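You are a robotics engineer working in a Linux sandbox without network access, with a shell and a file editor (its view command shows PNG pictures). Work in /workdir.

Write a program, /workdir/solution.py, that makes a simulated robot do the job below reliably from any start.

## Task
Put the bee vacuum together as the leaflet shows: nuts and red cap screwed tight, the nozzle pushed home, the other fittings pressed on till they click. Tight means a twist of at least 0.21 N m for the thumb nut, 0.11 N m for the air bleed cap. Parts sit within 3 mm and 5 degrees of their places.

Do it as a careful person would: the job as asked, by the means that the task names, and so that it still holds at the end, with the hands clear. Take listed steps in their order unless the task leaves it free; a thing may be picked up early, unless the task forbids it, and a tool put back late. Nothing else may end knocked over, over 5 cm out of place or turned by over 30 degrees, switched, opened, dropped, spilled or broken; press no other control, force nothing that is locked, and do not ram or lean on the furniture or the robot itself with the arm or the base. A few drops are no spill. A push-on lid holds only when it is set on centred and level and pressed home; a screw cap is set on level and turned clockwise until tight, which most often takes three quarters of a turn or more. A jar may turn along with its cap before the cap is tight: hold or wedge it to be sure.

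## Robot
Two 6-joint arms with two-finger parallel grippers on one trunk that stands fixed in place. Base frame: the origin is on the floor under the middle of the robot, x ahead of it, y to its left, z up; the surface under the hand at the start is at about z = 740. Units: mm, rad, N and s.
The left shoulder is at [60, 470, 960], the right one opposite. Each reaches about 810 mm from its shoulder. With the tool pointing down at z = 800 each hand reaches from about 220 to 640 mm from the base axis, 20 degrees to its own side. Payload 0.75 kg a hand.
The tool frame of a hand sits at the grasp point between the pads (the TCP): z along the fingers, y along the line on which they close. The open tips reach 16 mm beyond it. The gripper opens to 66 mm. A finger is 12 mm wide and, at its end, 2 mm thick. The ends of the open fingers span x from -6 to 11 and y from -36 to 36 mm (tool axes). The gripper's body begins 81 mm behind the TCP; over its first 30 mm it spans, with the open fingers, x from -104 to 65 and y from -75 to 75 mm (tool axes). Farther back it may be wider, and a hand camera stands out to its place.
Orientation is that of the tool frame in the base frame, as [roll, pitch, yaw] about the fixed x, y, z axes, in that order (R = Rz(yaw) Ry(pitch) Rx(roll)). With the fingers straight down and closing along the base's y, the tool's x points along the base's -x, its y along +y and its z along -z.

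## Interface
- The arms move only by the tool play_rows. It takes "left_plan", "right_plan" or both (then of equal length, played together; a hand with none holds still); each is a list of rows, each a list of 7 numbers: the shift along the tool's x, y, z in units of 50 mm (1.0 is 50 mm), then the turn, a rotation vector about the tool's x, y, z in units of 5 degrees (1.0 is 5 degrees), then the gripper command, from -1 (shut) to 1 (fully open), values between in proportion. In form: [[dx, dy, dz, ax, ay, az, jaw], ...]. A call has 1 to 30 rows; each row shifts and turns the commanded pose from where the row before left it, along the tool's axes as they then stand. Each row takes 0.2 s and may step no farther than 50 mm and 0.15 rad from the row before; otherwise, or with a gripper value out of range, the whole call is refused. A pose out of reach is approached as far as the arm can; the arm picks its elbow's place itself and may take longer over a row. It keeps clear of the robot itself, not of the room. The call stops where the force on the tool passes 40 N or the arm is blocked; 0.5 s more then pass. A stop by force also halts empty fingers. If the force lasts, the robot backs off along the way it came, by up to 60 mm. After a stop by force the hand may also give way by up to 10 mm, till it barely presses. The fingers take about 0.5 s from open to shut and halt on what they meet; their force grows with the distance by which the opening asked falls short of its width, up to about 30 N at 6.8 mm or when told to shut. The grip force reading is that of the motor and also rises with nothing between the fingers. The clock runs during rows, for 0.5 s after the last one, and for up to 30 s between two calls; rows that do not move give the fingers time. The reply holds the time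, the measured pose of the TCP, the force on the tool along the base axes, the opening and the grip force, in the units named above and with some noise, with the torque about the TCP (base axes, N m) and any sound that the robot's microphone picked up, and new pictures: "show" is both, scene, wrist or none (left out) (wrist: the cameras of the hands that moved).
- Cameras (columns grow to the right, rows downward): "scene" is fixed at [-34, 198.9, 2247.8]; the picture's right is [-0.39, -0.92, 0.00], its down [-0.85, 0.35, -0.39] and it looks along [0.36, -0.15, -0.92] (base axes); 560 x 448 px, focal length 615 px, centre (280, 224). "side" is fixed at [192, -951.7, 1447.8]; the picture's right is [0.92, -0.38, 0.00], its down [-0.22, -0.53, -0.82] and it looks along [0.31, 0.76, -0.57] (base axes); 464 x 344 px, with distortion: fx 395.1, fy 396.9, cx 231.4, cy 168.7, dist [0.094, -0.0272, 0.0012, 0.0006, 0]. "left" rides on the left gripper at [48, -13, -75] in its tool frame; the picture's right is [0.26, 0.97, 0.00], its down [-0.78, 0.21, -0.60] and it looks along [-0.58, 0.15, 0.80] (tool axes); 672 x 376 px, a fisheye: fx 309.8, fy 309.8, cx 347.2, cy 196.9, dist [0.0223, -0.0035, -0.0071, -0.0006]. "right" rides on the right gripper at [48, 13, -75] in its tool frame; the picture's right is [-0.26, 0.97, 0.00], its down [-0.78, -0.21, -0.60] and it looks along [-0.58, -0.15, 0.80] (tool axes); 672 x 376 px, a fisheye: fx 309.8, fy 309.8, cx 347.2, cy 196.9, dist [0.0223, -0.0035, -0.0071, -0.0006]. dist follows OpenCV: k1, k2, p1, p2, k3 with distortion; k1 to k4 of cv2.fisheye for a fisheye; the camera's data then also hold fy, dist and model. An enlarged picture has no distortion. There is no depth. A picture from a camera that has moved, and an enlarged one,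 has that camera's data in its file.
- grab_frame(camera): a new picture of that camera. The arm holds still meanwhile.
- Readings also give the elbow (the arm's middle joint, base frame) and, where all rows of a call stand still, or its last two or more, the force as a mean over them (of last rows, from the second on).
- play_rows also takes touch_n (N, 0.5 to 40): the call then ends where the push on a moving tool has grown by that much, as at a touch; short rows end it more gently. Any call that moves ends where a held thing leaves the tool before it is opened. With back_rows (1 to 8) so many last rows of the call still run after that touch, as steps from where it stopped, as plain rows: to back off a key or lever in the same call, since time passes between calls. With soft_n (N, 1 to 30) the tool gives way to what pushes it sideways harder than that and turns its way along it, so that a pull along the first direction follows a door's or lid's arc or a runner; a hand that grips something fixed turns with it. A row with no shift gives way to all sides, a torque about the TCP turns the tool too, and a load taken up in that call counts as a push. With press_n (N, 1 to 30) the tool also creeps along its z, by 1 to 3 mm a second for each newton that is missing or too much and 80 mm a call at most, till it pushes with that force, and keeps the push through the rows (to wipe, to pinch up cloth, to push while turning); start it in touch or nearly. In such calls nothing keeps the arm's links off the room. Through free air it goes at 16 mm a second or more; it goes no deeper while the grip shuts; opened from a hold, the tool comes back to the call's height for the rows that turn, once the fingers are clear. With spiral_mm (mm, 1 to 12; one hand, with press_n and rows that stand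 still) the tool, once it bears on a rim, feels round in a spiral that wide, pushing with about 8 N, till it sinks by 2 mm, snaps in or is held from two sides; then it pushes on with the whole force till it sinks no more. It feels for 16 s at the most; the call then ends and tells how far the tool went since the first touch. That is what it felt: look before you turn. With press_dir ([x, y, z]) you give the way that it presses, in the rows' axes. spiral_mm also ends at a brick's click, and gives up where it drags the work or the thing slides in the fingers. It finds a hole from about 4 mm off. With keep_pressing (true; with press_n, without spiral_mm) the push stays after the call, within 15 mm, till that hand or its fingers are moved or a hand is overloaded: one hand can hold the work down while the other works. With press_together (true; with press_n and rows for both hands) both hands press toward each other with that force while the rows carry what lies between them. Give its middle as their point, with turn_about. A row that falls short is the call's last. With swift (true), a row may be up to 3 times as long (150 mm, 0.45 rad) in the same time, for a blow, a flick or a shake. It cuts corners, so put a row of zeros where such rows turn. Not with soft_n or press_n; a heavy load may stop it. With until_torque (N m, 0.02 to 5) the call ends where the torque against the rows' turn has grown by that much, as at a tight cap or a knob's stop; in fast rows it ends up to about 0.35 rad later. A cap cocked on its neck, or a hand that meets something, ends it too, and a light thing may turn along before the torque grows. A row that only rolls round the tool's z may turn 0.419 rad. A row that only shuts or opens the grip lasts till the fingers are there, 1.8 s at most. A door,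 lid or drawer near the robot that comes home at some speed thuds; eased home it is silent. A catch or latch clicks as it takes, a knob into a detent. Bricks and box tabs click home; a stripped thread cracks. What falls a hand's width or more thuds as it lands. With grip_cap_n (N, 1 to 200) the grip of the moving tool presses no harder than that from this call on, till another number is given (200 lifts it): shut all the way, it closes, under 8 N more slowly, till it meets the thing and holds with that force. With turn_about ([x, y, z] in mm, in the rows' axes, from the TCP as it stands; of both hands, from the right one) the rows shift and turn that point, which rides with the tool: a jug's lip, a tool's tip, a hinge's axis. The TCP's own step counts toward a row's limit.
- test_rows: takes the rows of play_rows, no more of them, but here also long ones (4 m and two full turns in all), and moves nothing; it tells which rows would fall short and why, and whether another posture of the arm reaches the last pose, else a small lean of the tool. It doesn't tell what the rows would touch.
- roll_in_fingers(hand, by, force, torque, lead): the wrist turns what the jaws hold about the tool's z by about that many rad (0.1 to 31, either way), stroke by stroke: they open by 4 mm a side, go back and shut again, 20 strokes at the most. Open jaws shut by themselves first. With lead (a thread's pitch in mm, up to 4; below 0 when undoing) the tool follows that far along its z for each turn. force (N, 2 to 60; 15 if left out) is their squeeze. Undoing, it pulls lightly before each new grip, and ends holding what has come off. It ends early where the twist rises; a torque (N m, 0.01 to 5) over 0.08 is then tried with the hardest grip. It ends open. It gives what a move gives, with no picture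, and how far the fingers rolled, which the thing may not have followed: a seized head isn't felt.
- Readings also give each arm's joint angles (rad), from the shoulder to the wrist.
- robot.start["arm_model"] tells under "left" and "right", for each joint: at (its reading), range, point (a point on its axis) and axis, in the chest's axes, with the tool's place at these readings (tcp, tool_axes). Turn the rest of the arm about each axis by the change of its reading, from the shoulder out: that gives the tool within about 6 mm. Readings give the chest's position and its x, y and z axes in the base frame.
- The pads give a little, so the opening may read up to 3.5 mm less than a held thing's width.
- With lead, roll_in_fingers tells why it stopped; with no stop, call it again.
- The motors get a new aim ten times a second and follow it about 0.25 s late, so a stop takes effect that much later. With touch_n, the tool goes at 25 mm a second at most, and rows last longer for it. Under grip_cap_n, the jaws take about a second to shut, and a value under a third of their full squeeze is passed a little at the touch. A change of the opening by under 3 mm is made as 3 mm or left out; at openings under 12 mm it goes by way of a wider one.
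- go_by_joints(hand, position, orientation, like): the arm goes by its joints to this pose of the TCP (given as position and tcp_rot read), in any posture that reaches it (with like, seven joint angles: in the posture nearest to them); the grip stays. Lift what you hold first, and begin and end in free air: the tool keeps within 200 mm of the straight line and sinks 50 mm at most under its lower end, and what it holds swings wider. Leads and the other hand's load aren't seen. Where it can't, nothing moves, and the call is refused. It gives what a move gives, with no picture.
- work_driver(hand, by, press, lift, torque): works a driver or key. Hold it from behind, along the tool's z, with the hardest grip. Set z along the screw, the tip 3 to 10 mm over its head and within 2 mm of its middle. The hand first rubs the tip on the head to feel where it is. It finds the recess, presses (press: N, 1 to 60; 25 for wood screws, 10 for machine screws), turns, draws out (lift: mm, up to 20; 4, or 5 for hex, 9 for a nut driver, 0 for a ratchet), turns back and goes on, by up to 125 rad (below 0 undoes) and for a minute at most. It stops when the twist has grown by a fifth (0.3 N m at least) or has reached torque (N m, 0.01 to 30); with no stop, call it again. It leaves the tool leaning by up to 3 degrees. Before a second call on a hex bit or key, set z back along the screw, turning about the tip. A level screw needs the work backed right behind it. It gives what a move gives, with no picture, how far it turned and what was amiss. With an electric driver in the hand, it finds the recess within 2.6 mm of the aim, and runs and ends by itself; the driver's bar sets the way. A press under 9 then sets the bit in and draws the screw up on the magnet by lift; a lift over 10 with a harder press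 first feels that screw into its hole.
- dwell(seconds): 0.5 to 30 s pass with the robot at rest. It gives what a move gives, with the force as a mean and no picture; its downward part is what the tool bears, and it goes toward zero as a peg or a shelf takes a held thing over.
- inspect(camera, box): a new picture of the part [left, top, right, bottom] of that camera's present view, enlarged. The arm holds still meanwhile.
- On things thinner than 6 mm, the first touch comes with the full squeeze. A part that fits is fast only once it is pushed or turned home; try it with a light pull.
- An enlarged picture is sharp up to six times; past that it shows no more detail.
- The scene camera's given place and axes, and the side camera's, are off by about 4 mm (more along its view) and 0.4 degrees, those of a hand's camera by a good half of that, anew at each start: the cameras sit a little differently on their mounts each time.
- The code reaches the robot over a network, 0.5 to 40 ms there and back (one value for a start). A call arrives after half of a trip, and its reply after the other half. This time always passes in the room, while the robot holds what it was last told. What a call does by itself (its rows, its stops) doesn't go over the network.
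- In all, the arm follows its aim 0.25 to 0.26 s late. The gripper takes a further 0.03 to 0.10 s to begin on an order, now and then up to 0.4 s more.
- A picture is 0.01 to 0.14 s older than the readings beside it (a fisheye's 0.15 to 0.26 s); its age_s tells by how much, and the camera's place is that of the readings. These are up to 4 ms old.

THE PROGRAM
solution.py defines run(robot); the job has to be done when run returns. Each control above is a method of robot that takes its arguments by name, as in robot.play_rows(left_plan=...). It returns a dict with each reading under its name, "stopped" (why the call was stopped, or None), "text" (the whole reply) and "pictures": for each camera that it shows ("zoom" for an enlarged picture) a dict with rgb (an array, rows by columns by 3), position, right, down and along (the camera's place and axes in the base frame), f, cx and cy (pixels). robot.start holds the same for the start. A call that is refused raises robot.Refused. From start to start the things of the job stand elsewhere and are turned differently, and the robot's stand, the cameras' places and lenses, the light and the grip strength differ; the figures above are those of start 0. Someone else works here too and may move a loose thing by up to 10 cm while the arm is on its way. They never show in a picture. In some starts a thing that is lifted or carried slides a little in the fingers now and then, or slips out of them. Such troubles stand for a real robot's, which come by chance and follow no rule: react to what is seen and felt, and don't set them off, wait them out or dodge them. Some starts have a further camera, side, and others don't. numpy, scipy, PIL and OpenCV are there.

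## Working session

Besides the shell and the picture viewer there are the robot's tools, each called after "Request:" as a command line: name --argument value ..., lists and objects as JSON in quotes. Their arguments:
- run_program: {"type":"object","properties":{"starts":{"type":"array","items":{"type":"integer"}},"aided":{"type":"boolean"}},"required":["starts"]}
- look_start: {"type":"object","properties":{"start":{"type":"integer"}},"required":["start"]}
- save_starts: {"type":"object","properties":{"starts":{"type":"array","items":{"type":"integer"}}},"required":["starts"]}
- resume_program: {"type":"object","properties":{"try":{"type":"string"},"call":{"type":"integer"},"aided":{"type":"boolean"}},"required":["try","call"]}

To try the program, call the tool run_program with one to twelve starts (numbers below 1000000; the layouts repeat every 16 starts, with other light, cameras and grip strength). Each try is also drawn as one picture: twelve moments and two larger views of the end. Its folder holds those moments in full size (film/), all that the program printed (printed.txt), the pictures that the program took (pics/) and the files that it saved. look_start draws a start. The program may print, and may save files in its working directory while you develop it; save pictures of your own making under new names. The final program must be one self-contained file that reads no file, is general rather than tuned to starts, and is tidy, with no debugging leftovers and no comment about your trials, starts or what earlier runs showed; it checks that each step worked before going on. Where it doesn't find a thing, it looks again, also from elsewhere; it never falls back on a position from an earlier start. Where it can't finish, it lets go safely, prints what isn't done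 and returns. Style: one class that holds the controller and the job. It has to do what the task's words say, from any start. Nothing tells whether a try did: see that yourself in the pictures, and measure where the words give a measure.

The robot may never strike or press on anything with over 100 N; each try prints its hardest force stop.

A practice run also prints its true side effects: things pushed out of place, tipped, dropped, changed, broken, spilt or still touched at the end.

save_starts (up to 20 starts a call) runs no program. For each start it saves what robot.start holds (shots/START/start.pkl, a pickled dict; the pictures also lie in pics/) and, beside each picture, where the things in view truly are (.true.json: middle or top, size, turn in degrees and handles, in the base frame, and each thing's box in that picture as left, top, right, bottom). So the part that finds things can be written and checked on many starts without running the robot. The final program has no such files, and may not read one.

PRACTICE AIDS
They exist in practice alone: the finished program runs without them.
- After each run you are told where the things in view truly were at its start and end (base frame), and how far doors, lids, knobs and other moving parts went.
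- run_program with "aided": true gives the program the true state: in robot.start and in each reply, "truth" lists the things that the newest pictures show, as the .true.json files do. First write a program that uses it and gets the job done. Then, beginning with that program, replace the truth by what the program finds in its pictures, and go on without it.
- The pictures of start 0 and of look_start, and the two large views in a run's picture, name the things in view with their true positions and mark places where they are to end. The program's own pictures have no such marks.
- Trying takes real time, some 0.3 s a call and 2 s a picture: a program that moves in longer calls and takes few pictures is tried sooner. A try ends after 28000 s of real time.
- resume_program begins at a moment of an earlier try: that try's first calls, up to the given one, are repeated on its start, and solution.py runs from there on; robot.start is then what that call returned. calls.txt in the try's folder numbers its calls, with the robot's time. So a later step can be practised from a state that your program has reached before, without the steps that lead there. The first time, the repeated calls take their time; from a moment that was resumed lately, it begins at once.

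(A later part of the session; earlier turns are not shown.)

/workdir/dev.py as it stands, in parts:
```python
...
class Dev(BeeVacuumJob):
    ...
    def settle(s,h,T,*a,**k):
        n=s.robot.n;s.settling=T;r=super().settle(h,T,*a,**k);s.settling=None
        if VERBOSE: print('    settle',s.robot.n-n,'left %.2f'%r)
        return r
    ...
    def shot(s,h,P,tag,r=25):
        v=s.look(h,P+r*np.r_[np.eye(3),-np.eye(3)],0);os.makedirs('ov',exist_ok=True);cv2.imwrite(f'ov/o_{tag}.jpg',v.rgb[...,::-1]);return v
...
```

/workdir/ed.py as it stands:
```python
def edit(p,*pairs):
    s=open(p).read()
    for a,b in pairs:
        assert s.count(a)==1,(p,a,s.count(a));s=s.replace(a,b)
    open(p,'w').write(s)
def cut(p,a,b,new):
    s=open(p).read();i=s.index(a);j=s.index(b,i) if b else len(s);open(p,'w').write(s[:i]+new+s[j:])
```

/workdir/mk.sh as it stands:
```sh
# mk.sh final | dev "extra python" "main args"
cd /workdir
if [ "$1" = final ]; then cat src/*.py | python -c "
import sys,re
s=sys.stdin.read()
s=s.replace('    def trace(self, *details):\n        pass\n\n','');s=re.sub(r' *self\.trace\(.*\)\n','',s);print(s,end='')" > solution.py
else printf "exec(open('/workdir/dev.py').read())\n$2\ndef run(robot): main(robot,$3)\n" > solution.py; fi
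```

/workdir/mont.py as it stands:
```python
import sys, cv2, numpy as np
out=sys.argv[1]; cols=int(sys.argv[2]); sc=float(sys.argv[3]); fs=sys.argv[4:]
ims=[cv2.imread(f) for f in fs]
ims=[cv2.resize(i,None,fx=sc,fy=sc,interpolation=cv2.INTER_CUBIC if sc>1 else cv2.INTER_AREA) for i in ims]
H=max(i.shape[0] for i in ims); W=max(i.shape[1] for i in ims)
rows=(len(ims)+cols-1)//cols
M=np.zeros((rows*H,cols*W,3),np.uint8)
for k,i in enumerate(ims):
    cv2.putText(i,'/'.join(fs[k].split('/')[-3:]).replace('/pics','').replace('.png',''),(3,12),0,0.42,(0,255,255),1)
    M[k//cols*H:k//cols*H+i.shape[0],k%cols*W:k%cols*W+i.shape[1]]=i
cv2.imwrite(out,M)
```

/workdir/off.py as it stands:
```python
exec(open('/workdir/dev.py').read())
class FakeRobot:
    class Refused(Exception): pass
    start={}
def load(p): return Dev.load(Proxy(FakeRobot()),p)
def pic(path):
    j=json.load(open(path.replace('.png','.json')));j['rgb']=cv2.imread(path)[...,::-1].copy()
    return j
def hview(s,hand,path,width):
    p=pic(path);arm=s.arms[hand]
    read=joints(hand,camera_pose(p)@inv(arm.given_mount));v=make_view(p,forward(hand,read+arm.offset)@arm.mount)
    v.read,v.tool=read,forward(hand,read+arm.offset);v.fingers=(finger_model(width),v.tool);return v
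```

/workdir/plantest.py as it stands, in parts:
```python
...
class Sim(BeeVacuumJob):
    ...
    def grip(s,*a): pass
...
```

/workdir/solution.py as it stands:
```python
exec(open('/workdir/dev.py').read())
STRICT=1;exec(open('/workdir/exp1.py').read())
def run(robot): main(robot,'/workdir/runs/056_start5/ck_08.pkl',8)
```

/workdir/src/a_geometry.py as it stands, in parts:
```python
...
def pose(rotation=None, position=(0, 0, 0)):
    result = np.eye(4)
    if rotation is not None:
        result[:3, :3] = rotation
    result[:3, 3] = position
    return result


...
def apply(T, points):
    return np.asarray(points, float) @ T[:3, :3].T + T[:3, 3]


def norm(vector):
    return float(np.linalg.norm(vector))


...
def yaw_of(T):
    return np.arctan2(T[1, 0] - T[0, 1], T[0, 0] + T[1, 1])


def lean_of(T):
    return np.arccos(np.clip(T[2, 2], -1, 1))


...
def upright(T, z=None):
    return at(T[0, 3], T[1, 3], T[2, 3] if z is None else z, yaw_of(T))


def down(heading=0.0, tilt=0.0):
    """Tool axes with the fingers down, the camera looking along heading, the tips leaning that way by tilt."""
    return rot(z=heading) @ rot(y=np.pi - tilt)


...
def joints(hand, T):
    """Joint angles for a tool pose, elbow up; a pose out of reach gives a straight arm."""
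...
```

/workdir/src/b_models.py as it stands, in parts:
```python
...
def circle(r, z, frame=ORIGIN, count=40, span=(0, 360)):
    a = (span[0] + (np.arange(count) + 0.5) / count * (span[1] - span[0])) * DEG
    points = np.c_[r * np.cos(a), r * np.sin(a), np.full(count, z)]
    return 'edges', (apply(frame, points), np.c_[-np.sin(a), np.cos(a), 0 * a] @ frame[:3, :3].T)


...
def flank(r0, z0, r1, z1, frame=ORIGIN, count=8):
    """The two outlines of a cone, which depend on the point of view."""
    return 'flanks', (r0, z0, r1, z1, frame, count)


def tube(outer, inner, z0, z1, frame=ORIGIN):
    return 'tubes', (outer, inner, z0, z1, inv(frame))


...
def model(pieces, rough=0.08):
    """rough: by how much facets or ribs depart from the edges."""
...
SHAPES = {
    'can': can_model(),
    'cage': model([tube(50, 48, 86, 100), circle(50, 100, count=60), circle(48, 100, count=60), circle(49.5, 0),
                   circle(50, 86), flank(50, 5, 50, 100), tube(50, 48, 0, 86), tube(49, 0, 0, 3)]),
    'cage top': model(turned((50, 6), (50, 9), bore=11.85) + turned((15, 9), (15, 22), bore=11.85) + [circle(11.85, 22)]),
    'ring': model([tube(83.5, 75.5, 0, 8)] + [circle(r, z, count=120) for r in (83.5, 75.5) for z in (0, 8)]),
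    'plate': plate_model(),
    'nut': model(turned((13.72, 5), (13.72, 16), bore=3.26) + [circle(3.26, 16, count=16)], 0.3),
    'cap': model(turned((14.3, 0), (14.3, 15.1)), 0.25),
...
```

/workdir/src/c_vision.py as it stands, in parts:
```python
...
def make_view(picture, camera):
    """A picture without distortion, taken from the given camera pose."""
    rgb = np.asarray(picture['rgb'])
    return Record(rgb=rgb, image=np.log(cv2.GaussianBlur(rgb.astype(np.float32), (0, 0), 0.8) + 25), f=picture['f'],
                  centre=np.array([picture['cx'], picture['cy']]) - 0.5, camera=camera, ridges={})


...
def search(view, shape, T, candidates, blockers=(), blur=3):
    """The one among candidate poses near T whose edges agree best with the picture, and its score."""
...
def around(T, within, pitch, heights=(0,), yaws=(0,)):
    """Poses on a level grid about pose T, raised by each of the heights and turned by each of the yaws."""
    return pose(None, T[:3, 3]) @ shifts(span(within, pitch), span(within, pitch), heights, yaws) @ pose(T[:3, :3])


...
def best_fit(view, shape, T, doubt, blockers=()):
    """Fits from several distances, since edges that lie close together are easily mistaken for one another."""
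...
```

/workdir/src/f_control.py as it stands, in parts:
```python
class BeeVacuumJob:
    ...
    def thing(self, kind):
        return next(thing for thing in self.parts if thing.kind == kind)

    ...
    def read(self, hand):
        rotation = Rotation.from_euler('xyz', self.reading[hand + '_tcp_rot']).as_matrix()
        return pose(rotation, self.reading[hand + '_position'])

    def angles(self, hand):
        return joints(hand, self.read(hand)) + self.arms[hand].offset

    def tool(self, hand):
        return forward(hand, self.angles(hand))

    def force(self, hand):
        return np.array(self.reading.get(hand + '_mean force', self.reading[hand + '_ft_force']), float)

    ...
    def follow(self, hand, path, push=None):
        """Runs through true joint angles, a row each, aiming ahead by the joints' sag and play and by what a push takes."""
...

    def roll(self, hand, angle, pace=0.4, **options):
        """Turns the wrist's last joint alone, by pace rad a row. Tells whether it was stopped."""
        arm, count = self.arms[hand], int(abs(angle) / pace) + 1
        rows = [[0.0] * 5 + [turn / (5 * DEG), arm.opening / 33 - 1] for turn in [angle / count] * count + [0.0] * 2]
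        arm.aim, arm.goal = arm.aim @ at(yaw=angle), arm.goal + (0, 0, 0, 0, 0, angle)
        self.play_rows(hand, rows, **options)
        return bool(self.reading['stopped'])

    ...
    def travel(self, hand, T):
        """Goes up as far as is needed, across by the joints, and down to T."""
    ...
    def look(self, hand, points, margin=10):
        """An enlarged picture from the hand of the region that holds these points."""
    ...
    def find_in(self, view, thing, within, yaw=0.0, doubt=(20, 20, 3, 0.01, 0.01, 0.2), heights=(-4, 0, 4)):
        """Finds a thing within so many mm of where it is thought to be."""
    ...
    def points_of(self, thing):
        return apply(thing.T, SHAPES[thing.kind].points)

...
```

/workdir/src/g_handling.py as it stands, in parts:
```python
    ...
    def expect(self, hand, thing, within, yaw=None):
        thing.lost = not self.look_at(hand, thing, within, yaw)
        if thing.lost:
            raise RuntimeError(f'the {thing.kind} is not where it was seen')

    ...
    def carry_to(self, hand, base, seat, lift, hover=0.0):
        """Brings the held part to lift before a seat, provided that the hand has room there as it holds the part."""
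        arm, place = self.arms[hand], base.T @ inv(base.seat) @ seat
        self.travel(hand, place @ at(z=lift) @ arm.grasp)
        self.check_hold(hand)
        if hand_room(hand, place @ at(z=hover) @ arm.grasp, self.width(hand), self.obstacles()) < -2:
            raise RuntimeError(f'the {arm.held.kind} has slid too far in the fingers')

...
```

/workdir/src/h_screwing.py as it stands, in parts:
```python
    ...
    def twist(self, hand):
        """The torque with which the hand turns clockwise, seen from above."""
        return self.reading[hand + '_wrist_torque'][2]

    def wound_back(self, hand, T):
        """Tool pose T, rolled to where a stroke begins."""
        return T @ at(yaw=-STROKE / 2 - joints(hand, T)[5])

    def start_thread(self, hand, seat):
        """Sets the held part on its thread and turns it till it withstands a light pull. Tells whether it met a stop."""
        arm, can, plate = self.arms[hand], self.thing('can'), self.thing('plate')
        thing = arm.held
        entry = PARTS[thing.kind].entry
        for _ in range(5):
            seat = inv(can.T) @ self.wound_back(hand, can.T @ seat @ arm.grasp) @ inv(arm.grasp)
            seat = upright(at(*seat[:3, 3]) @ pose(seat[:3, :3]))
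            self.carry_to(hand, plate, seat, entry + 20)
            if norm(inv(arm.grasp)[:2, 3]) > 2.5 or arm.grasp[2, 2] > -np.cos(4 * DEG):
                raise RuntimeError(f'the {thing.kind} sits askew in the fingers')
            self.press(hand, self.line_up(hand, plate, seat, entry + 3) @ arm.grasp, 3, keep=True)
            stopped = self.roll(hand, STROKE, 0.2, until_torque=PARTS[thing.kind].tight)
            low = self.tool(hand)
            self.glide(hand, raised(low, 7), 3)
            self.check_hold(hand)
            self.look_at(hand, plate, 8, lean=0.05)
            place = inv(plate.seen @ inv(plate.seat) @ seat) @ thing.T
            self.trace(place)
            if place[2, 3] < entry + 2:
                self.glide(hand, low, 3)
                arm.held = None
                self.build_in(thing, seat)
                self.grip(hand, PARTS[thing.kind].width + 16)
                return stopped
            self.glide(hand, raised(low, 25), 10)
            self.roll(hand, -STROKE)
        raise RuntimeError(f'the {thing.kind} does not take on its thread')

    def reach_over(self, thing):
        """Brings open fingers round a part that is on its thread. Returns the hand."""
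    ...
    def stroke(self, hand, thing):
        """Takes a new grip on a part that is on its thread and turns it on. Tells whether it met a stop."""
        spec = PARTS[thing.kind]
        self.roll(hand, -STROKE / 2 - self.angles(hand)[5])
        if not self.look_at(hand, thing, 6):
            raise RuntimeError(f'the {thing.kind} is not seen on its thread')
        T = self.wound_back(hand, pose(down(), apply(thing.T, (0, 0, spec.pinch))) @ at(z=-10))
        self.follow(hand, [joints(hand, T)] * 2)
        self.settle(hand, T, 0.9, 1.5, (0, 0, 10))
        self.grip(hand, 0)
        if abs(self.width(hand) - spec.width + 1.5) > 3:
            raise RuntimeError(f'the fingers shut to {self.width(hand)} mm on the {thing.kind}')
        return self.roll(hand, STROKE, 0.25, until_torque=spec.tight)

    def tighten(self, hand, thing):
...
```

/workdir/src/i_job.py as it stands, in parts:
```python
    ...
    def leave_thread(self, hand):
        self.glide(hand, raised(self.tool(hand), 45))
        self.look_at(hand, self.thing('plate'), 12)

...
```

```bash
cd /workdir; grep "^  n" runs/058_start5/printed.txt | head -44 | cut -c1-150 | sed 's/808.0//; s/\.0,/,/g'
```

```text
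  n30 roll -1.5 jaw 26 tcp [376.4 281.5 921.2] lean 0.7 goal- [-59.2 -62.6  -2.4] F [ 3. -2. -1.] can [391, 158, ] -64.0
  n14 roll -0.5 jaw 26 tcp [321.3 217.9 921.5] lean 1.1 goal- [-4.   1.  -2.8] F [ 2. -2. -1.] can [391, 158, ] -64.0
  n8 roll 0.0 jaw 26 tcp [320.3 218.1 905.7] lean 1.3 goal- [-3.9  1.1 -3.7] F [ 0. -0.  1.] can [391, 158, ] -64.0
  n4 roll 0.0 jaw 26 tcp [319.6 218.2 904.6] lean 1.0 goal- [-3.   0.9 -2.6] F [-2.  2. -1.] can [391, 158, ] -64.0
  n1 roll -0.0 jaw 26 tcp [317.1 218.2 901.7] lean 0.4 goal- [-3.4  1.8 -2.3] F [ 2. -2. -0.] can [391, 158, ] -64.0
  n1 roll -0.0 jaw 26 tcp [317.4 218.5 901.8] lean 0.4 goal- [-4.1  2.5 -3.1] F [ 2. -3. -1.] can [391, 158, ] -64.0
  n1 roll 0.0 jaw 26 tcp [317.3 218.6 901.9] lean 0.4 goal- [-4.8  3.2 -4. ] F [ 2. -2. -1.] can [391, 158, ] -64.0
  n1 roll 0.0 jaw 26 tcp [316.3 219.9 900.7] lean 0.3 goal- [-4.5  2.5 -3.4] F [ 2. -2. -1.] can [391, 158, ] -64.0
  n1 roll -0.0 jaw 26 tcp [316.4 219.9 901.5] lean 0.4 goal- [-4.  2. -3.] F [ 0. -1. -2.] can [391, 158, ] -64.0
  n1 roll 0.0 jaw 26 tcp [316.5 219.8 901.7] lean 0.4 goal- [-3.9  1.4 -2.7] F [ 1.  0. -2.] can [391, 158, ] -64.0
  n2 roll 0.0 jaw 26 tcp [316.9 219.  899.6] lean 0.5 goal- [-0.2  0.2 -1.4] F [-1. -0.  1.] can [391, 158, ] -64.0
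  n2 roll -0.0 jaw 26 tcp [317.  219.  899.1] lean 0.5 goal- [-0.5  0.4 -2.4] F [0. 1. 8.] can [391, 158, ] -64.0
  n30 roll 5.5 jaw 26 tcp [315.  215.8 899.1] lean 0.7 goal- [ 1.6  3.5 -2.3] F [-1. -1.  8.] can [391, 158, ] -64.0
  n10 roll -0.0 jaw 26 tcp [314.9 216.7 907. ] lean 0.8 goal- [ 0.  -0.9 -0.9] F [ 1. -1. -2.] can [391, 158, ] -64.0
  n8 roll 0.0 jaw 26 tcp [314.7 216.9 923.2] lean 0.9 goal- [ 0.3 -1.1  0.9] F [ 1. -0. -2.] can [391, 158, ] -64.0
  n16 roll -5.5 jaw 26 tcp [314.7 215.8 925.9] lean 0.8 goal- [ 0.3  0.  -1.8] F [ 1. -1. -1.] can [391, 158, ] -64.0
  n9 roll 0.0 jaw 26 tcp [317.5 219.7 919.4] lean 0.2 goal- [-0.   0.3 -0.8] F [-0. -0.  1.] can [391, 158, ] -64.0
  n8 roll -0.0 jaw 26 tcp [317.  220.3 902.6] lean 0.6 goal- [-0.5 -1.2 -0.8] F [ 0. -0.  0.] can [391, 158, ] -64.0
  n1 roll 0.0 jaw 26 tcp [315.8 219.4 901.7] lean 0.7 goal- [ 0.2 -1.3  0.5] F [-0.  1. -0.] can [391, 158, ] -64.0
  n1 roll -0.0 jaw 26 tcp [316.2 218.9 902.1] lean 0.7 goal- [ 0.5 -1.   0.6] F [-2.  2. -2.] can [391, 158, ] -64.0
  n2 roll 0.0 jaw 26 tcp [317.1 218.4 900.7] lean 0.8 goal- [-0.4  0.9 -2.3] F [2. 1. 1.] can [391, 158, ] -64.0
  n2 roll 0.0 jaw 26 tcp [317.1 219.  899.1] lean 0.9 goal- [-0.7  0.8 -1.7] F [ 1. -0.  2.] can [391, 158, ] -64.0
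  n2 roll -0.0 jaw 26 tcp [317.1 219.1 899.1] lean 0.9 goal- [-1.   0.8 -2.8] F [-0. -0.  6.] can [391, 158, ] -64.0
  n30 roll 5.5 jaw 26 tcp [315.  215.6 899.1] lean 0.9 goal- [ 1.   4.4 -2.8] F [-1. -1.  7.] can [391, 158, ] -64.0
  n11 roll -0.0 jaw 26 tcp [315.1 215.6 907.3] lean 1.2 goal- [-0.1  0.  -1.1] F [ 0. -0. -2.] can [391, 158, ] -64.0
  n8 roll 0.0 jaw 26 tcp [314.6 215.7 924. ] lean 1.3 goal- [ 0.4 -0.1  0.2] F [ 0. -0. -2.] can [391, 158, ] -64.0
  n16 roll -5.5 jaw 26 tcp [314.7 215.2 926.5] lean 1.2 goal- [ 0.3  0.4 -2.3] F [ 0.  0. -2.] can [391, 158, ] -64.0
  n10 roll -0.0 jaw 26 tcp [317.6 219.1 920.3] lean 0.5 goal- [-0.2  0.8 -1.6] F [-0. -0.  1.] can [391, 158, ] -64.0
  n8 roll -0.0 jaw 26 tcp [316.8 218.8 903.6] lean 0.8 goal- [-0.2  0.7 -2. ] F [ 0. -0.  1.] can [391, 158, ] -64.0
  n1 roll -0.0 jaw 26 tcp [316.6 218.9 901.9] lean 0.9 goal- [-0.2  1.2 -2.1] F [ 0. -0.  1.] can [391, 158, ] -64.0
  n2 roll 0.0 jaw 26 tcp [316.  219.8 897.5] lean 0.9 goal- [ 0.8 -0.3  0.8] F [-2.  2.  7.] can [391, 159, ] -65.0
  n2 roll 0.0 jaw 26 tcp [316.2 219.8 897.5] lean 0.9 goal- [ 1.1 -0.6 -2.3] F [-4.  5. 13.] can [391, 159, ] -65.0
  n30 roll 5.5 jaw 26 tcp [316.7 220.8 895.6] lean 0.8 goal- [ 0.5 -1.6 -0.4] F [-3.  3.  9.] can [392, 159, ] -65.0
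  n9 roll -0.0 jaw 26 tcp [316.  221.2 898.1] lean 1.3 goal- [ 0.6 -0.4  4.5] F [ 2. -2. -9.] can [390, 160, 809.0] -65.0
  n8 roll 0.0 jaw 26 tcp [315.5 223.  895.8] lean 1.4 goal- [ 1.1 -2.2 -0.2] F [-4.  5. 11.] can [390, 161, ] -65.0
  n3 roll 0.0 jaw 44 tcp [315.5 222.9 895.8] lean 1.4 goal- [ 1.1 -2.1 -0.2] F [ 0. -0.  1.] can [390, 161, ] -65.0
  n16 roll -5.4 jaw 44 tcp [316.3 221.1 893.8] lean 1.2 goal- [ 0.4 -0.3  1.7] F [-0.  0.  1.] can [390, 161, ] -65.0
  n2 roll -0.0 jaw 44 tcp [316.1 220.9 896. ] lean 0.4 goal- [-0.2  0.8  1.3] F [ 1. -1. -0.] can [390, 161, ] -65.0
  n3 roll 0.0 jaw 26 tcp [315.6 220.8 896.1] lean 0.3 goal- [0.3 0.8 1.2] F [ 2. -3.  0.] can [390, 161, ] -65.0
  n25 roll 5.5 jaw 26 tcp [315.2 223.8 895.5] lean 0.3 goal- [ 0.7 -2.2  1.8] F [ 1. -1. -1.] can [388, 162, ] -65.0
  n3 roll 0.0 jaw 43 tcp [315.2 223.5 895.7] lean 0.3 goal- [ 0.7 -1.9  1.6] F [ 1. -0. -2.] can [388, 162, ] -65.0
  n16 roll -5.5 jaw 43 tcp [314.6 223.2 896.6] lean 0.4 goal- [ 1.3 -1.6  0.7] F [ 0. -1. -1.] can [388, 162, ] -65.0
  n2 roll -0.0 jaw 43 tcp [314.3 223.2 896.4] lean 0.2 goal- [-0.7 -0.4 -0. ] F [ 2. -2. -0.] can [388, 162, ] -65.0
  n3 roll 0.0 jaw 26 tcp [312.9 222.7 896.1] lean 0.3 goal- [0.7 0.1 0.3] F [ 2. -1.  1.] can [388, 163, ] -65.0
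```

```bash
cd /workdir
sed -n 1,58p src/b_models.py; cat > exp1.py <<'E'
def st(s,h,seat):
    arm,can,plate=s.arms[h],s.thing('can'),s.thing('plate')
    seat=inv(can.T)@s.wound_back(h,can.T@seat@arm.grasp)@inv(arm.grasp);seat=upright(seat)
    for z,x in((40,-14),(30,-20)):
        s.travel(h,can.T@seat@at(z=z)@arm.grasp@at(x));s.expect(h,plate,10)
        T=plate.seen@inv(plate.seat)@seat;v=s.shot(h,T[:3,3]+[0,0,3],f'stud{z}',8)
        pickle.dump((v.rgb,v.camera,v.f,v.centre,T),open(f'stud{z}.pkl','wb'))
    raise SystemError
Dev.start_thread=st
E
bash mk.sh dev "STRICT=1;exec(open('/workdir/exp1.py').read())" "'/workdir/runs/056_start5/ck_08.pkl',8"
```

```text
# ---------------------------------------------------------------- edge models of the parts

ORIGIN = np.eye(4)


def circle(r, z, frame=ORIGIN, count=40, span=(0, 360)):
    a = (span[0] + (np.arange(count) + 0.5) / count * (span[1] - span[0])) * DEG
    points = np.c_[r * np.cos(a), r * np.sin(a), np.full(count, z)]
    return 'edges', (apply(frame, points), np.c_[-np.sin(a), np.cos(a), 0 * a] @ frame[:3, :3].T)


def line(p, q, frame=ORIGIN, count=10):
    p, q = apply(frame, [p, q])
    share = (np.arange(count)[:, None] + 1) / (count + 1)
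    return 'edges', (p + share * (q - p), np.tile((q - p) / norm(q - p), (count, 1)))


def flank(r0, z0, r1, z1, frame=ORIGIN, count=8):
    """The two outlines of a cone, which depend on the point of view."""
    return 'flanks', (r0, z0, r1, z1, frame, count)


def tube(outer, inner, z0, z1, frame=ORIGIN):
    return 'tubes', (outer, inner, z0, z1, inv(frame))


def solid(planes, frame=ORIGIN):
    """The convex body of all points p with plane[:3] . p < plane[3]."""
    planes = np.array(planes, float)
    normals = planes[:, :3] @ frame[:3, :3].T
    return 'solids', (normals, planes[:, 3] + normals @ frame[:3, 3])


def block(low, high, frame=ORIGIN):
    return solid(np.r_[np.c_[np.eye(3), high], -np.c_[np.eye(3), low]], frame)


def turned(*profile, bore=0.0):
    """Edges and body of a part of revolution, from (radius, height) pairs going up."""
    pieces = [circle(r, z, count=67) for r, z in profile]
    for (r0, z0), (r1, z1) in zip(profile, profile[1:]):
        if z1 > z0:
            pieces.append(tube(min(r0, r1), bore, z0, z1))
        if z1 > z0 + 3.5:
            pieces.append(flank(r0, z0, r1, z1))
    return pieces


def model(pieces, rough=0.08):
    """rough: by how much facets or ribs depart from the edges."""
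    shape = Record(rough=rough, **{kind: [data for name, data in pieces if name == kind]
                                   for kind in ('edges', 'flanks', 'tubes', 'solids')})
    shape.points = np.vstack([points for points, _ in shape.edges])
    shape.low, shape.high = shape.points.min(0), shape.points.max(0)
    return shape
```

Request:
resume_program --try "056_start5" --call 315

```text
start 5: the program ran to its end; ended at 577 s after 17 calls; force stops 0; side effects: bv nut1 is still touched; picture: runs/059_start5/film.png
truly, at the start (base frame, mm): vacuum can middle [441.0, 139.0, 808.0], turned -89.0 degrees; mesh catch cage middle [489.0, 317.0, 790.0], turned -89.0 degrees; seal ring middle [326.0, 364.0, 744.0], turned -3.0 degrees; vacuum top plate middle [404.0, -108.0, 753.0], turned 6.0 degrees; fan filter middle [395.0, 588.0, 749.0], turned -158.0 degrees; suction nozzle middle [400.0, -284.0, 765.0], turned -90.0 degrees; catch cage top middle [638.0, 438.0, 751.0], turned -59.0 degrees; thumb nut middle [440.0, 513.0, 748.0], turned 3.0 degrees; thumb nut middle [615.0, 224.0, 748.0], turned 99.0 degrees; thumb nut middle [242.0, 170.0, 748.0], turned -84.0 degrees; air bleed cap middle [531.0, 672.0, 748.0], turned -39.0 degrees; fan motor middle [638.0, 118.0, 777.0], turned 76.0 degrees; exhaust muffler middle [427.0, -416.0, 753.0], turned 130.0 degrees; battery pack middle [573.0, -90.0, 765.0], turned 178.0 degrees; inlet elbow middle [557.0, -377.0, 761.0], turned 55.0 degrees
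truly, at the end (base frame, mm): vacuum can middle [391.0, 158.0, 808.0], turned -64.0 degrees; mesh catch cage middle [378.0, 154.0, 796.0], turned -72.0 degrees; seal ring middle [381.0, 154.0, 859.0], turned 10.0 degrees; vacuum top plate middle [393.0, 158.0, 876.0], turned -64.0 degrees; fan filter middle [395.0, 588.0, 749.0], turned -158.0 degrees; suction nozzle middle [400.0, -284.0, 765.0], turned -90.0 degrees; catch cage top middle [378.0, 154.0, 851.0], turned -82.0 degrees; thumb nut middle [307.0, 239.0, 909.0], turned 116.0 degrees; thumb nut middle [615.0, 224.0, 748.0], turned 99.0 degrees; thumb nut middle [467.0, 195.0, 879.0], turned -18.0 degrees; air bleed cap middle [531.0, 672.0, 748.0], turned -39.0 degrees; fan motor middle [638.0, 118.0, 777.0], turned 76.0 degrees; exhaust muffler middle [427.0, -416.0, 753.0], turned 130.0 degrees; battery pack middle [573.0, -90.0, 765.0], turned 178.0 degrees; inlet elbow middle [557.0, -377.0, 761.0], turned 55.0 degrees; honeycomb pack middle [350.0, -810.0, 753.0], turned -86.0 degrees
# 8 nut 2: call 315 clock 538 cpu 1 ov0
 take nut left at [446.16 510.4 ] tilt 0 clock 538.2
   width 25.7 grasp off [ 0.8   0.08 -0.18 -0.17  0.38 -0.12]
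end: call 332 clock 574.7 cpu 5
```

```bash
cd /workdir/runs/059_start5/ov; python /workdir/mont.py /tmp/a.jpg 3 0.7 o_stud40.jpg o_stud30.jpg 004.jpg
```

```text
(no output)
```

View /tmp/a.jpg

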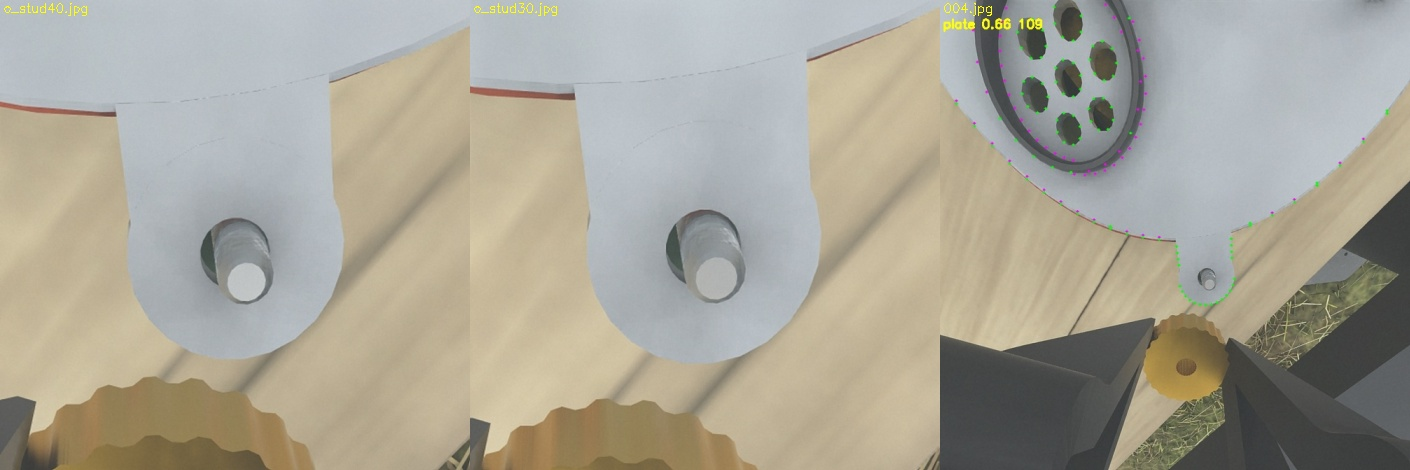

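```bash
cd /workdir; python - <<'E'
exec(open('ed.py').read())
edit('src/b_models.py',("    'nut': model(","    'stud': model([circle(2, 7, count=30), circle(3, 6, count=30), flank(3, 0.5, 3, 6), tube(3, 0, 0, 6)], 0.05),\n    'nut': model("))
E
cat > /tmp/t.py <<'E'
exec(open('/workdir/off.py').read())
os.chdir('/tmp')
import inspect
for z in (40,30):
    rgb,cam,f,c,T=pickle.load(open(f'/workdir/runs/059_start5/stud{z}.pkl','rb'))
    v=make_view(dict(rgb=rgb,f=f,cx=c[0],cy=c[1]),cam);sh=SHAPES['stud']
    T1,sc=search(v,sh,T,around(T,2,0.2),(),3)
    r=best_fit(v,sh,T1,(1,1,0.15,0.005,0.005,0.01));print(gap(T,T1)[:3],sc,gap(T,r.T)[:3],(r.T-T)[:3,3],r.share,r.count)
E
python /tmp/t.py; sed -n 1,40p src/c_vision.py; python mont.py /tmp/a.jpg 2 0.6 /tmp/ov/000.jpg /tmp/ov/001.jpg
```

```text
[-0.35  1.23  0.  ] 0.5947079062461853 [-0.31  1.25  0.01] [-1.03 -0.77  0.01] 0.7236842105263158 55
[-0.35  1.23  0.  ] 0.5452029705047607 [-0.37  1.21  0.01] [-0.96 -0.81  0.  ] 0.75 57


# ---------------------------------------------------------------- fitting models to pictures

def camera_pose(picture):
    axes = np.c_[picture['right'], picture['down'], picture['along']]
    return pose(Rotation.from_matrix(axes).as_matrix(), picture['position'])


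def make_view(picture, camera):
    """A picture without distortion, taken from the given camera pose."""
    rgb = np.asarray(picture['rgb'])
    return Record(rgb=rgb, image=np.log(cv2.GaussianBlur(rgb.astype(np.float32), (0, 0), 0.8) + 25), f=picture['f'],
                  centre=np.array([picture['cx'], picture['cy']]) - 0.5, camera=camera, ridges={})


def pixels(view, points):
    """Where points, given in the camera's axes, lie in the picture."""
    return view.centre + view.f * points[..., :2] / np.maximum(points[..., 2:], 1)


def in_picture(view, uv, margin=3):
    return np.all((uv > margin) & (uv < np.array(view.image.shape[1::-1]) - 1 - margin), axis=-1)


def outline(shape, eye):
    """Points and directions of a shape's edges as seen from eye, and which of them exist from there."""
    points, tangents = [p for p, _ in shape.edges], [t for _, t in shape.edges]
    exists = [np.ones(len(p), bool) for p in points]
    for r0, z0, r1, z1, frame, count in shape.flanks:
        x, y, z = apply(inv(frame), eye)
        cosine = (r0 + (r1 - r0) / (z1 - z0) * (z - z0)) / max(np.hypot(x, y), 1e-6)
        for side in (1, -1):
            a = np.arctan2(y, x) + side * np.arccos(np.clip(cosine, -1, 1))
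            p, t = line((r0 * np.cos(a), r0 * np.sin(a), z0), (r1 * np.cos(a), r1 * np.sin(a), z1), frame, count)[1]
            points.append(p)
            tangents.append(t)
            exists.append(np.full(count, abs(cosine) < 0.95))
    return np.vstack(points), np.vstack(tangents), np.concatenate(exists)
```

View /tmp/a.jpg

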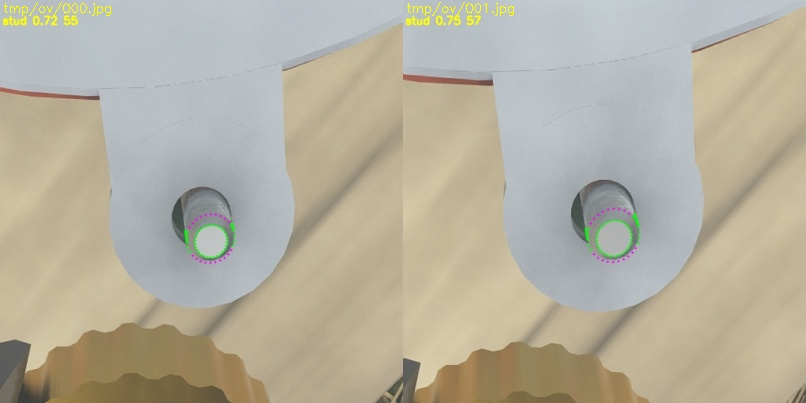

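```bash
cd /workdir; python - <<'E'
exec(open('ed.py').read())
edit('src/b_models.py',("circle(3, 6, count=30), flank(3, 0.5, 3, 6), tube(3, 0, 0, 6)","circle(3, 5.4, count=20), flank(3, 0.5, 3, 5.4), tube(3, 0, 0, 5.4)"))
cut('src/h_screwing.py',"    def start_thread(","            self.carry_to(hand, plate",'''    def find_stud(self, hand, seat):
        """Looks past the held nut at its stud, which has play in the plate's hole. Returns the seat on that stud."""
        plate, shape = self.thing('plate'), SHAPES['stud']
        self.travel(hand, self.thing('can').T @ seat @ at(z=36) @ self.arms[hand].grasp @ at(-17))
        self.expect(hand, plate, 10)
        T = plate.seen @ inv(plate.seat) @ seat
        view = self.look(hand, apply(T, shape.points), 6)
        found = best_fit(view, shape, search(view, shape, T, around(T, 2, 0.2))[0], (1, 1, 0.15, 0.005, 0.005, 0.01))
        return seat @ at(*gap(T, found.T)[:2]) if found.share > GOOD_SHARE else seat

    def start_thread(self, hand, middle):
        """Sets the held part on its thread and turns it till it withstands a light pull."""
        arm, can, plate = self.arms[hand], self.thing('can'), self.thing('plate')
        thing = arm.held
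        entry = PARTS[thing.kind].entry
        for aside in FEELING_ROUND[:7]:
            seat = upright(inv(can.T) @ self.wound_back(hand, can.T @ middle @ arm.grasp) @ inv(arm.grasp))
            seat = at(*middle[:3, 3], yaw_of(seat))
            seat = (self.find_stud(hand, seat) if thing.kind == 'nut' else seat) @ at(*np.multiply(aside, 0.5))
''')
edit('src/h_screwing.py',("            stopped = self.roll(hand, STROKE, 0.2, until","            self.roll(hand, STROKE, 0.2, until"),("                return stopped\n","                return\n"),
("""        return self.roll(hand, STROKE, 0.25, until_torque=spec.tight)
""","""        astray = (thing.T - SITE @ thing.seat)[:2, 3]  # turning makes the can creep the way that the arm leans
        self.lean(hand, np.r_[-astray * min(0.2, 3 / norm(astray)), -0.8])
        return self.roll(hand, STROKE, 0.25, until_torque=spec.tight)
"""))
edit('src/f_control.py',("    def roll(self, hand","""    def lean(self, hand, way):
        \"\"\"Aims a little beside the pose in which the hand is held fast.\"\"\"
        arm = self.arms[hand]
        arm.goal, arm.lag = joints(hand, self.read(hand)), np.zeros(6)
        self.follow(hand, [joints(hand, pose(None, way) @ self.tool(hand))])

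    def roll(self, hand"""))
E
cat > exp1.py <<'E'
_st=Dev.stroke
def st(s,h,th):
    r=_st(s,h,th);s.robot.grab_frame(camera='scene');c=s.robot.truth['can'][0]
    print('   stroke',r,'astray',(th.T-SITE@th.seat)[:3,3].round(1),'F',s.force(h).round(0),'twist',s.twist(h),'can',c['centre'][:2],c['yaw']);return r
Dev.stroke=st
_fs=Dev.find_stud
def fs(s,h,seat):
    r=_fs(s,h,seat);print('   stud off',gap(seat,r)[:2]);return r
Dev.find_stud=fs
E
bash mk.sh dev "STRICT=1;exec(open('/workdir/exp1.py').read())" "'/workdir/runs/056_start5/ck_07.pkl'"
```

```text
(no output)
```

Request:
resume_program --try "056_start5" --call 251 --aided true

```text
start 5: the program ran to its end; ended at 888 s after 295 calls; force stops 0; side effects: none; picture: runs/060_start5/film.png
truly, at the start (base frame, mm): vacuum can middle [441.0, 139.0, 808.0], turned -89.0 degrees; mesh catch cage middle [489.0, 317.0, 790.0], turned -89.0 degrees; seal ring middle [326.0, 364.0, 744.0], turned -3.0 degrees; vacuum top plate middle [404.0, -108.0, 753.0], turned 6.0 degrees; fan filter middle [395.0, 588.0, 749.0], turned -158.0 degrees; suction nozzle middle [400.0, -284.0, 765.0], turned -90.0 degrees; catch cage top middle [638.0, 438.0, 751.0], turned -59.0 degrees; thumb nut middle [440.0, 513.0, 748.0], turned 3.0 degrees; thumb nut middle [615.0, 224.0, 748.0], turned 99.0 degrees; thumb nut middle [242.0, 170.0, 748.0], turned -84.0 degrees; air bleed cap middle [531.0, 672.0, 748.0], turned -39.0 degrees; fan motor middle [638.0, 118.0, 777.0], turned 76.0 degrees; exhaust muffler middle [427.0, -416.0, 753.0], turned 130.0 degrees; battery pack middle [573.0, -90.0, 765.0], turned 178.0 degrees; inlet elbow middle [557.0, -377.0, 761.0], turned 55.0 degrees
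truly, at the end (base frame, mm): vacuum can middle [289.0, 88.0, 808.0], turned -76.0 degrees; mesh catch cage middle [275.0, 86.0, 796.0], turned -83.0 degrees; seal ring middle [278.0, 85.0, 859.0], turned -1.0 degrees; vacuum top plate middle [290.0, 87.0, 876.0], turned -76.0 degrees; fan filter middle [395.0, 588.0, 749.0], turned -158.0 degrees; suction nozzle middle [400.0, -284.0, 765.0], turned -90.0 degrees; catch cage top middle [275.0, 86.0, 851.0], turned -93.0 degrees; thumb nut middle [221.0, 165.0, 879.0], turned -17.0 degrees; thumb nut middle [266.0, -13.0, 879.0], turned 81.0 degrees; thumb nut middle [371.0, 109.0, 877.0], turned 101.0 degrees; air bleed cap middle [531.0, 672.0, 748.0], turned -39.0 degrees; fan motor middle [638.0, 118.0, 777.0], turned 76.0 degrees; exhaust muffler middle [427.0, -416.0, 753.0], turned 130.0 degrees; battery pack middle [573.0, -90.0, 765.0], turned 178.0 degrees; inlet elbow middle [557.0, -377.0, 761.0], turned 55.0 degrees; honeycomb pack middle [350.0, -810.0, 753.0], turned -86.0 degrees
 -60.0
   stroke False astray [7.9 5.4 6.6] F [ 4. -1. -2.] twist 0.03 can [385.0, 143.0] -61.0
   stroke False astray [9.2 6.4 5.6] F [ 3. -0. -3.] twist 0.02 can [385.0, 144.0] -61.0
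   stroke False astray [10.   7.1  4.9] F [ 2.  1. -3.] twist 0.01 can [385.0, 146.0] -61.0
   TRUE on can nut [ -0.9  98.6 131. ] tilt 0 yaw 36
# 8 nut 2: call 324 clock 543 cpu 4 ov17
 take nut left at [446.16 510.4 ] tilt 0 clock 542.7
   width 25.7 grasp off [ 0.38  0.15  0.56  0.27 -0.09  0.68]
   stud off [0.77 0.96]
   stroke False astray [10.4 14.5  7.2] F [-0. -0.  0.] twist 0.04 can [383.0, 145.0] -60.0
   stroke False astray [7.8 9.3 6.2] F [ 1. -2.  0.] twist 0.04 can [379.0, 139.0] -61.0
   stroke False astray [4.1 4.8 5.5] F [ 2. -1. -0.] twist 0.06 can [376.0, 135.0] -62.0
   stroke False astray [3.2 1.9 4.7] F [ 1. -0. -0.] twist 0.02 can [367.0, 126.0] -68.0
   TRUE on can nut [-92.8 -32.  131. ] tilt 0 yaw 58
   TRUE on can nut [  0.9  98.4 131. ] tilt 0 yaw 35
# 9 nut 3: call 396 clock 663 cpu 11 ov34
 shift nut left to [554. 328.]
 take nut left at [619.05 222.09] tilt 12 clock 663.0
   width 27.1 grasp off [ 0.72  0.22 -0.4   0.16 -0.1  -0.13]
 take nut left at [551.96 329.32] tilt 0 clock 711.8
   width 27.1 grasp off [ 0.22  0.35  0.03  0.58 -0.14 -0.42]
   stud off [0.71 0.95]
   stroke False astray [-21.9 -10.2   6.1] F [ 1. -4.  0.] twist 0.05 can [358.0, 121.0] -62.0
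   stroke False astray [-20.3 -15.    5.4] F [-1. -1.  0.] twist 0.03 can [352.0, 117.0] -60.0
   stroke False astray [-21.8 -19.1   4.4] F [ 1. -4. -2.] twist 0.04 can [348.0, 112.0] -58.0
   stroke False astray [-23.4 -23.9   3.4] F [ 0. -3.  0.] twist 0.0 can [347.0, 109.0] -58.0
   TRUE on can nut [-92.1 -33.9 131. ] tilt 0 yaw 59
   TRUE on can nut [ 92.1 -33.4 131. ] tilt 0 yaw 157
   TRUE on can nut [ -0.   98.4 131. ] tilt 0 yaw 36
# 10 tightening nut 1: call 511 clock 829 cpu 16 ov55
   stroke False astray [-31.1 -25.    3.8] F [ 1.  0. -0.] twist 0.07 can [351.0, 113.0] -60.0
   stroke False astray [-25.2 -23.7   2.8] F [ 4.  2. -0.] twist 0.03 can [356.0, 133.0] -67.0
  [293 play_rows] stops so far: 1 | stopped in row 1 (left hand): the arm was blocked (hand on something outside); the commanded pose is now the measured one
!! call 544 ov60 screw_tight>tighten>st>stroke>settle>settle>follow>follow the left arm was stopped: stopped in row 1 (left hand): the arm was blocked (hand on something outside); the commanded pose is now the measured one
end: call 546 clock 887.6 cpu 17
```

```bash
cd /workdir; cat > exp1.py <<'E'
def note(s,h,th,tag):
    v=s.look(h,s.points_of(th),12);f=s.find_in(v,th,10,0,(5,5,5,.05,.05,.05));T=s.tool(h)
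    print('   %-7s q5 %4.1f tcp'%(tag,s.angles(h)[5]),T[:3,3].round(1),'nut',apply(f.T,(0,0,11)).round(1),'in tool',apply(inv(T)@f.T,(0,0,11)).round(1),'lean %.1f'%(lean_of(f.T)/DEG),'F',s.force(h).round(0),'tw',s.twist(h))
    th.T=pose(th.T[:3,:3],f.T[:3,3])
def stroke(s,hand,thing):
    spec=PARTS['nut']
    s.roll(hand,-STROKE/2-s.angles(hand)[5]);note(s,hand,thing,'back')
    T=s.wound_back(hand,pose(down(),apply(thing.T,(0,0,spec.pinch)))@at(z=-10))
    s.follow(hand,[joints(hand,T)]*2);s.settle(hand,T,0.9,1.5,(0,0,10));s.grip(hand,0);note(s,hand,thing,'grip')
    for k in range(4): s.roll(hand,STROKE/4,0.25);note(s,hand,thing,'roll')
    s.grip(hand,44);note(s,hand,thing,'open')
def ex(s):
    nuts=[t for t in s.parts if t.kind=='nut']
    for nut in sorted(nuts,key=lambda n:n.T[1,3])[:2]:
        h=s.reach_over(nut);stroke(s,h,nut);stroke(s,h,nut);s.leave_thread(h)
    raise SystemError
Dev.assemble=ex
E
bash mk.sh dev "STRICT=1;exec(open('/workdir/exp1.py').read())" "'/workdir/runs/060_start5/ck_10.pkl'"; cd runs/060_start5/ov;  python /workdir/mont.py /tmp/a.jpg 5 0.45 05[5-9].jpg
```

```text
(no output)
```

Request:
resume_program --try "060_start5" --call 511

```text
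start 5: the program ran to its end; ended at 936 s after 79 calls; force stops 0; side effects: none; picture: runs/061_start5/film.png
truly, at the start (base frame, mm): vacuum can middle [441.0, 139.0, 808.0], turned -89.0 degrees; mesh catch cage middle [489.0, 317.0, 790.0], turned -89.0 degrees; seal ring middle [326.0, 364.0, 744.0], turned -3.0 degrees; vacuum top plate middle [404.0, -108.0, 753.0], turned 6.0 degrees; fan filter middle [395.0, 588.0, 749.0], turned -158.0 degrees; suction nozzle middle [400.0, -284.0, 765.0], turned -90.0 degrees; catch cage top middle [638.0, 438.0, 751.0], turned -59.0 degrees; thumb nut middle [440.0, 513.0, 748.0], turned 3.0 degrees; thumb nut middle [615.0, 224.0, 748.0], turned 99.0 degrees; thumb nut middle [242.0, 170.0, 748.0], turned -84.0 degrees; air bleed cap middle [531.0, 672.0, 748.0], turned -39.0 degrees; fan motor middle [638.0, 118.0, 777.0], turned 76.0 degrees; exhaust muffler middle [427.0, -416.0, 753.0], turned 130.0 degrees; battery pack middle [573.0, -90.0, 765.0], turned 178.0 degrees; inlet elbow middle [557.0, -377.0, 761.0], turned 55.0 degrees
truly, at the end (base frame, mm): vacuum can middle [342.0, 112.0, 808.0], turned -57.0 degrees; mesh catch cage middle [330.0, 105.0, 796.0], turned -64.0 degrees; seal ring middle [332.0, 105.0, 859.0], turned 18.0 degrees; vacuum top plate middle [343.0, 111.0, 876.0], turned -57.0 degrees; fan filter middle [395.0, 588.0, 749.0], turned -158.0 degrees; suction nozzle middle [400.0, -284.0, 765.0], turned -90.0 degrees; catch cage top middle [330.0, 105.0, 851.0], turned -74.0 degrees; thumb nut middle [253.0, 163.0, 879.0], turned 2.0 degrees; thumb nut middle [353.0, 9.0, 877.0], turned -172.0 degrees; thumb nut middle [413.0, 158.0, 877.0], turned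 82.0 degrees; air bleed cap middle [531.0, 672.0, 748.0], turned -39.0 degrees; fan motor middle [638.0, 118.0, 777.0], turned 76.0 degrees; exhaust muffler middle [427.0, -416.0, 753.0], turned 130.0 degrees; battery pack middle [573.0, -90.0, 765.0], turned 178.0 degrees; inlet elbow middle [557.0, -377.0, 761.0], turned 55.0 degrees; honeycomb pack middle [350.0, -810.0, 753.0], turned -86.0 degrees
[361.2   0.8 893.1] nut [362.    1.5 881.3] in tool [-0.5 -1.  11.8] lean 0.5 F [-2.  3.  1.] tw 0.01
   roll    q5 -1.4 tcp [359.6   0.8 892.3] nut [361.    1.4 881. ] in tool [-1.6 -0.1 11.3] lean 0.5 F [-3.  5.  3.] tw 0.08
   roll    q5 -0.0 tcp [361.9   3.7 892.1] nut [363.1   3.4 880.8] in tool [-1.1  0.8 11.3] lean 1.0 F [-4.  9.  1.] tw 0.06
   roll    q5  1.4 tcp [365.3   4.  892. ] nut [365.9   3.6 880.9] in tool [ 0.1  0.7 11.1] lean 0.7 F [1. 2. 2.] tw 0.03
   roll    q5  2.7 tcp [359.3  -0.6 891.8] nut [359.8  -0.5 880.6] in tool [ 0.4 -0.3 11.1] lean 0.1 F [-1.  1. -0.] tw 0.13
   open    q5  2.7 tcp [359.3  -0.4 892.2] nut [359.8  -0.4 880.7] in tool [ 0.5 -0.3 11.4] lean 0.3 F [-2.  4. -0.] tw 0.0
   back    q5 -2.8 tcp [409.6 150.8 895.2] nut [414.5 149.6 883.6] in tool [ 3.3 -3.9 11.6] lean 0.1 F [-0.  1.  1.] tw 0.01
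   grip    q5 -2.7 tcp [414.  148.9 893.6] nut [415.  149.2 883.3] in tool [ 0.1 -1.  10.2] lean 0.3 F [-3.  2.  0.] tw -0.01
   roll    q5 -1.4 tcp [412.5 148.8 893.1] nut [413.8 149.2 882.7] in tool [-1.2 -0.5 10.4] lean 0.3 F [-5.  3.  1.] tw 0.05
   roll    q5  0.0 tcp [414.7 150.9 893.1] nut [415.7 150.8 882.8] in tool [-0.9  0.6 10.3] lean 0.8 F [-3.  2.  3.] tw 0.03
   roll    q5  1.4 tcp [417.7 152.4 893. ] nut [418.3 152.  882.4] in tool [-0.1  0.8 10.6] lean 0.6 F [0. 0. 0.] tw 0.03
   roll    q5  2.7 tcp [417.6 152.2 892.8] nut [418.2 152.5 882.5] in tool [ 0.4 -0.3 10.3] lean 0.5 F [0. 0. 0.] tw 0.04
   open    q5  2.8 tcp [418.2 151.  892.4] nut [418.5 152.4 882.9] in tool [-0.2 -1.5  9.4] lean 1.0 F [ 1. -1.  1.] tw 0.01
   back    q5 -2.7 tcp [417.7 150.8 892.4] nut [417.5 151.1 882.6] in tool [-0.3  0.2  9.8] lean 0.7 F [ 0. -1.  0.] tw -0.02
   grip    q5 -2.7 tcp [416.8 149.6 892.3] nut [417.3 150.9 882.4] in tool [-1.  -0.9  9.9] lean 0.3 F [-2. -0.  0.] tw -0.01
   roll    q5 -1.4 tcp [415.3 149.4 892.2] nut [417.5 150.4 882. ] in tool [-2.3 -0.6 10.2] lean 0.3 F [-5.  3.  2.] tw 0.02
   roll    q5 -0.0 tcp [417.7 153.3 891.9] nut [419.7 152.  881.7] in tool [-2.4  0.4 10.2] lean 0.9 F [-4.  3.  3.] tw 0.02
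   roll    q5  1.4 tcp [421.6 155.5 891.8] nut [421.4 154.3 881.8] in tool [-1.2  0.4 10. ] lean 0.1 F [0. 1. 0.] tw 0.15
   roll    q5  2.7 tcp [423.9 154.9 891.9] nut [421.3 156.8 881.9] in tool [-3.1 -1.   9.9] lean 0.4 F [ 2.  0. -0.] tw 0.22
   open    q5  2.8 tcp [422.3 153.3 891.8] nut [421.7 156.6 881.9] in tool [-1.8 -3.   9.8] lean 0.8 F [ 1. -0.  0.] tw -0.01
end: call 590 clock 936.1 cpu 6
```

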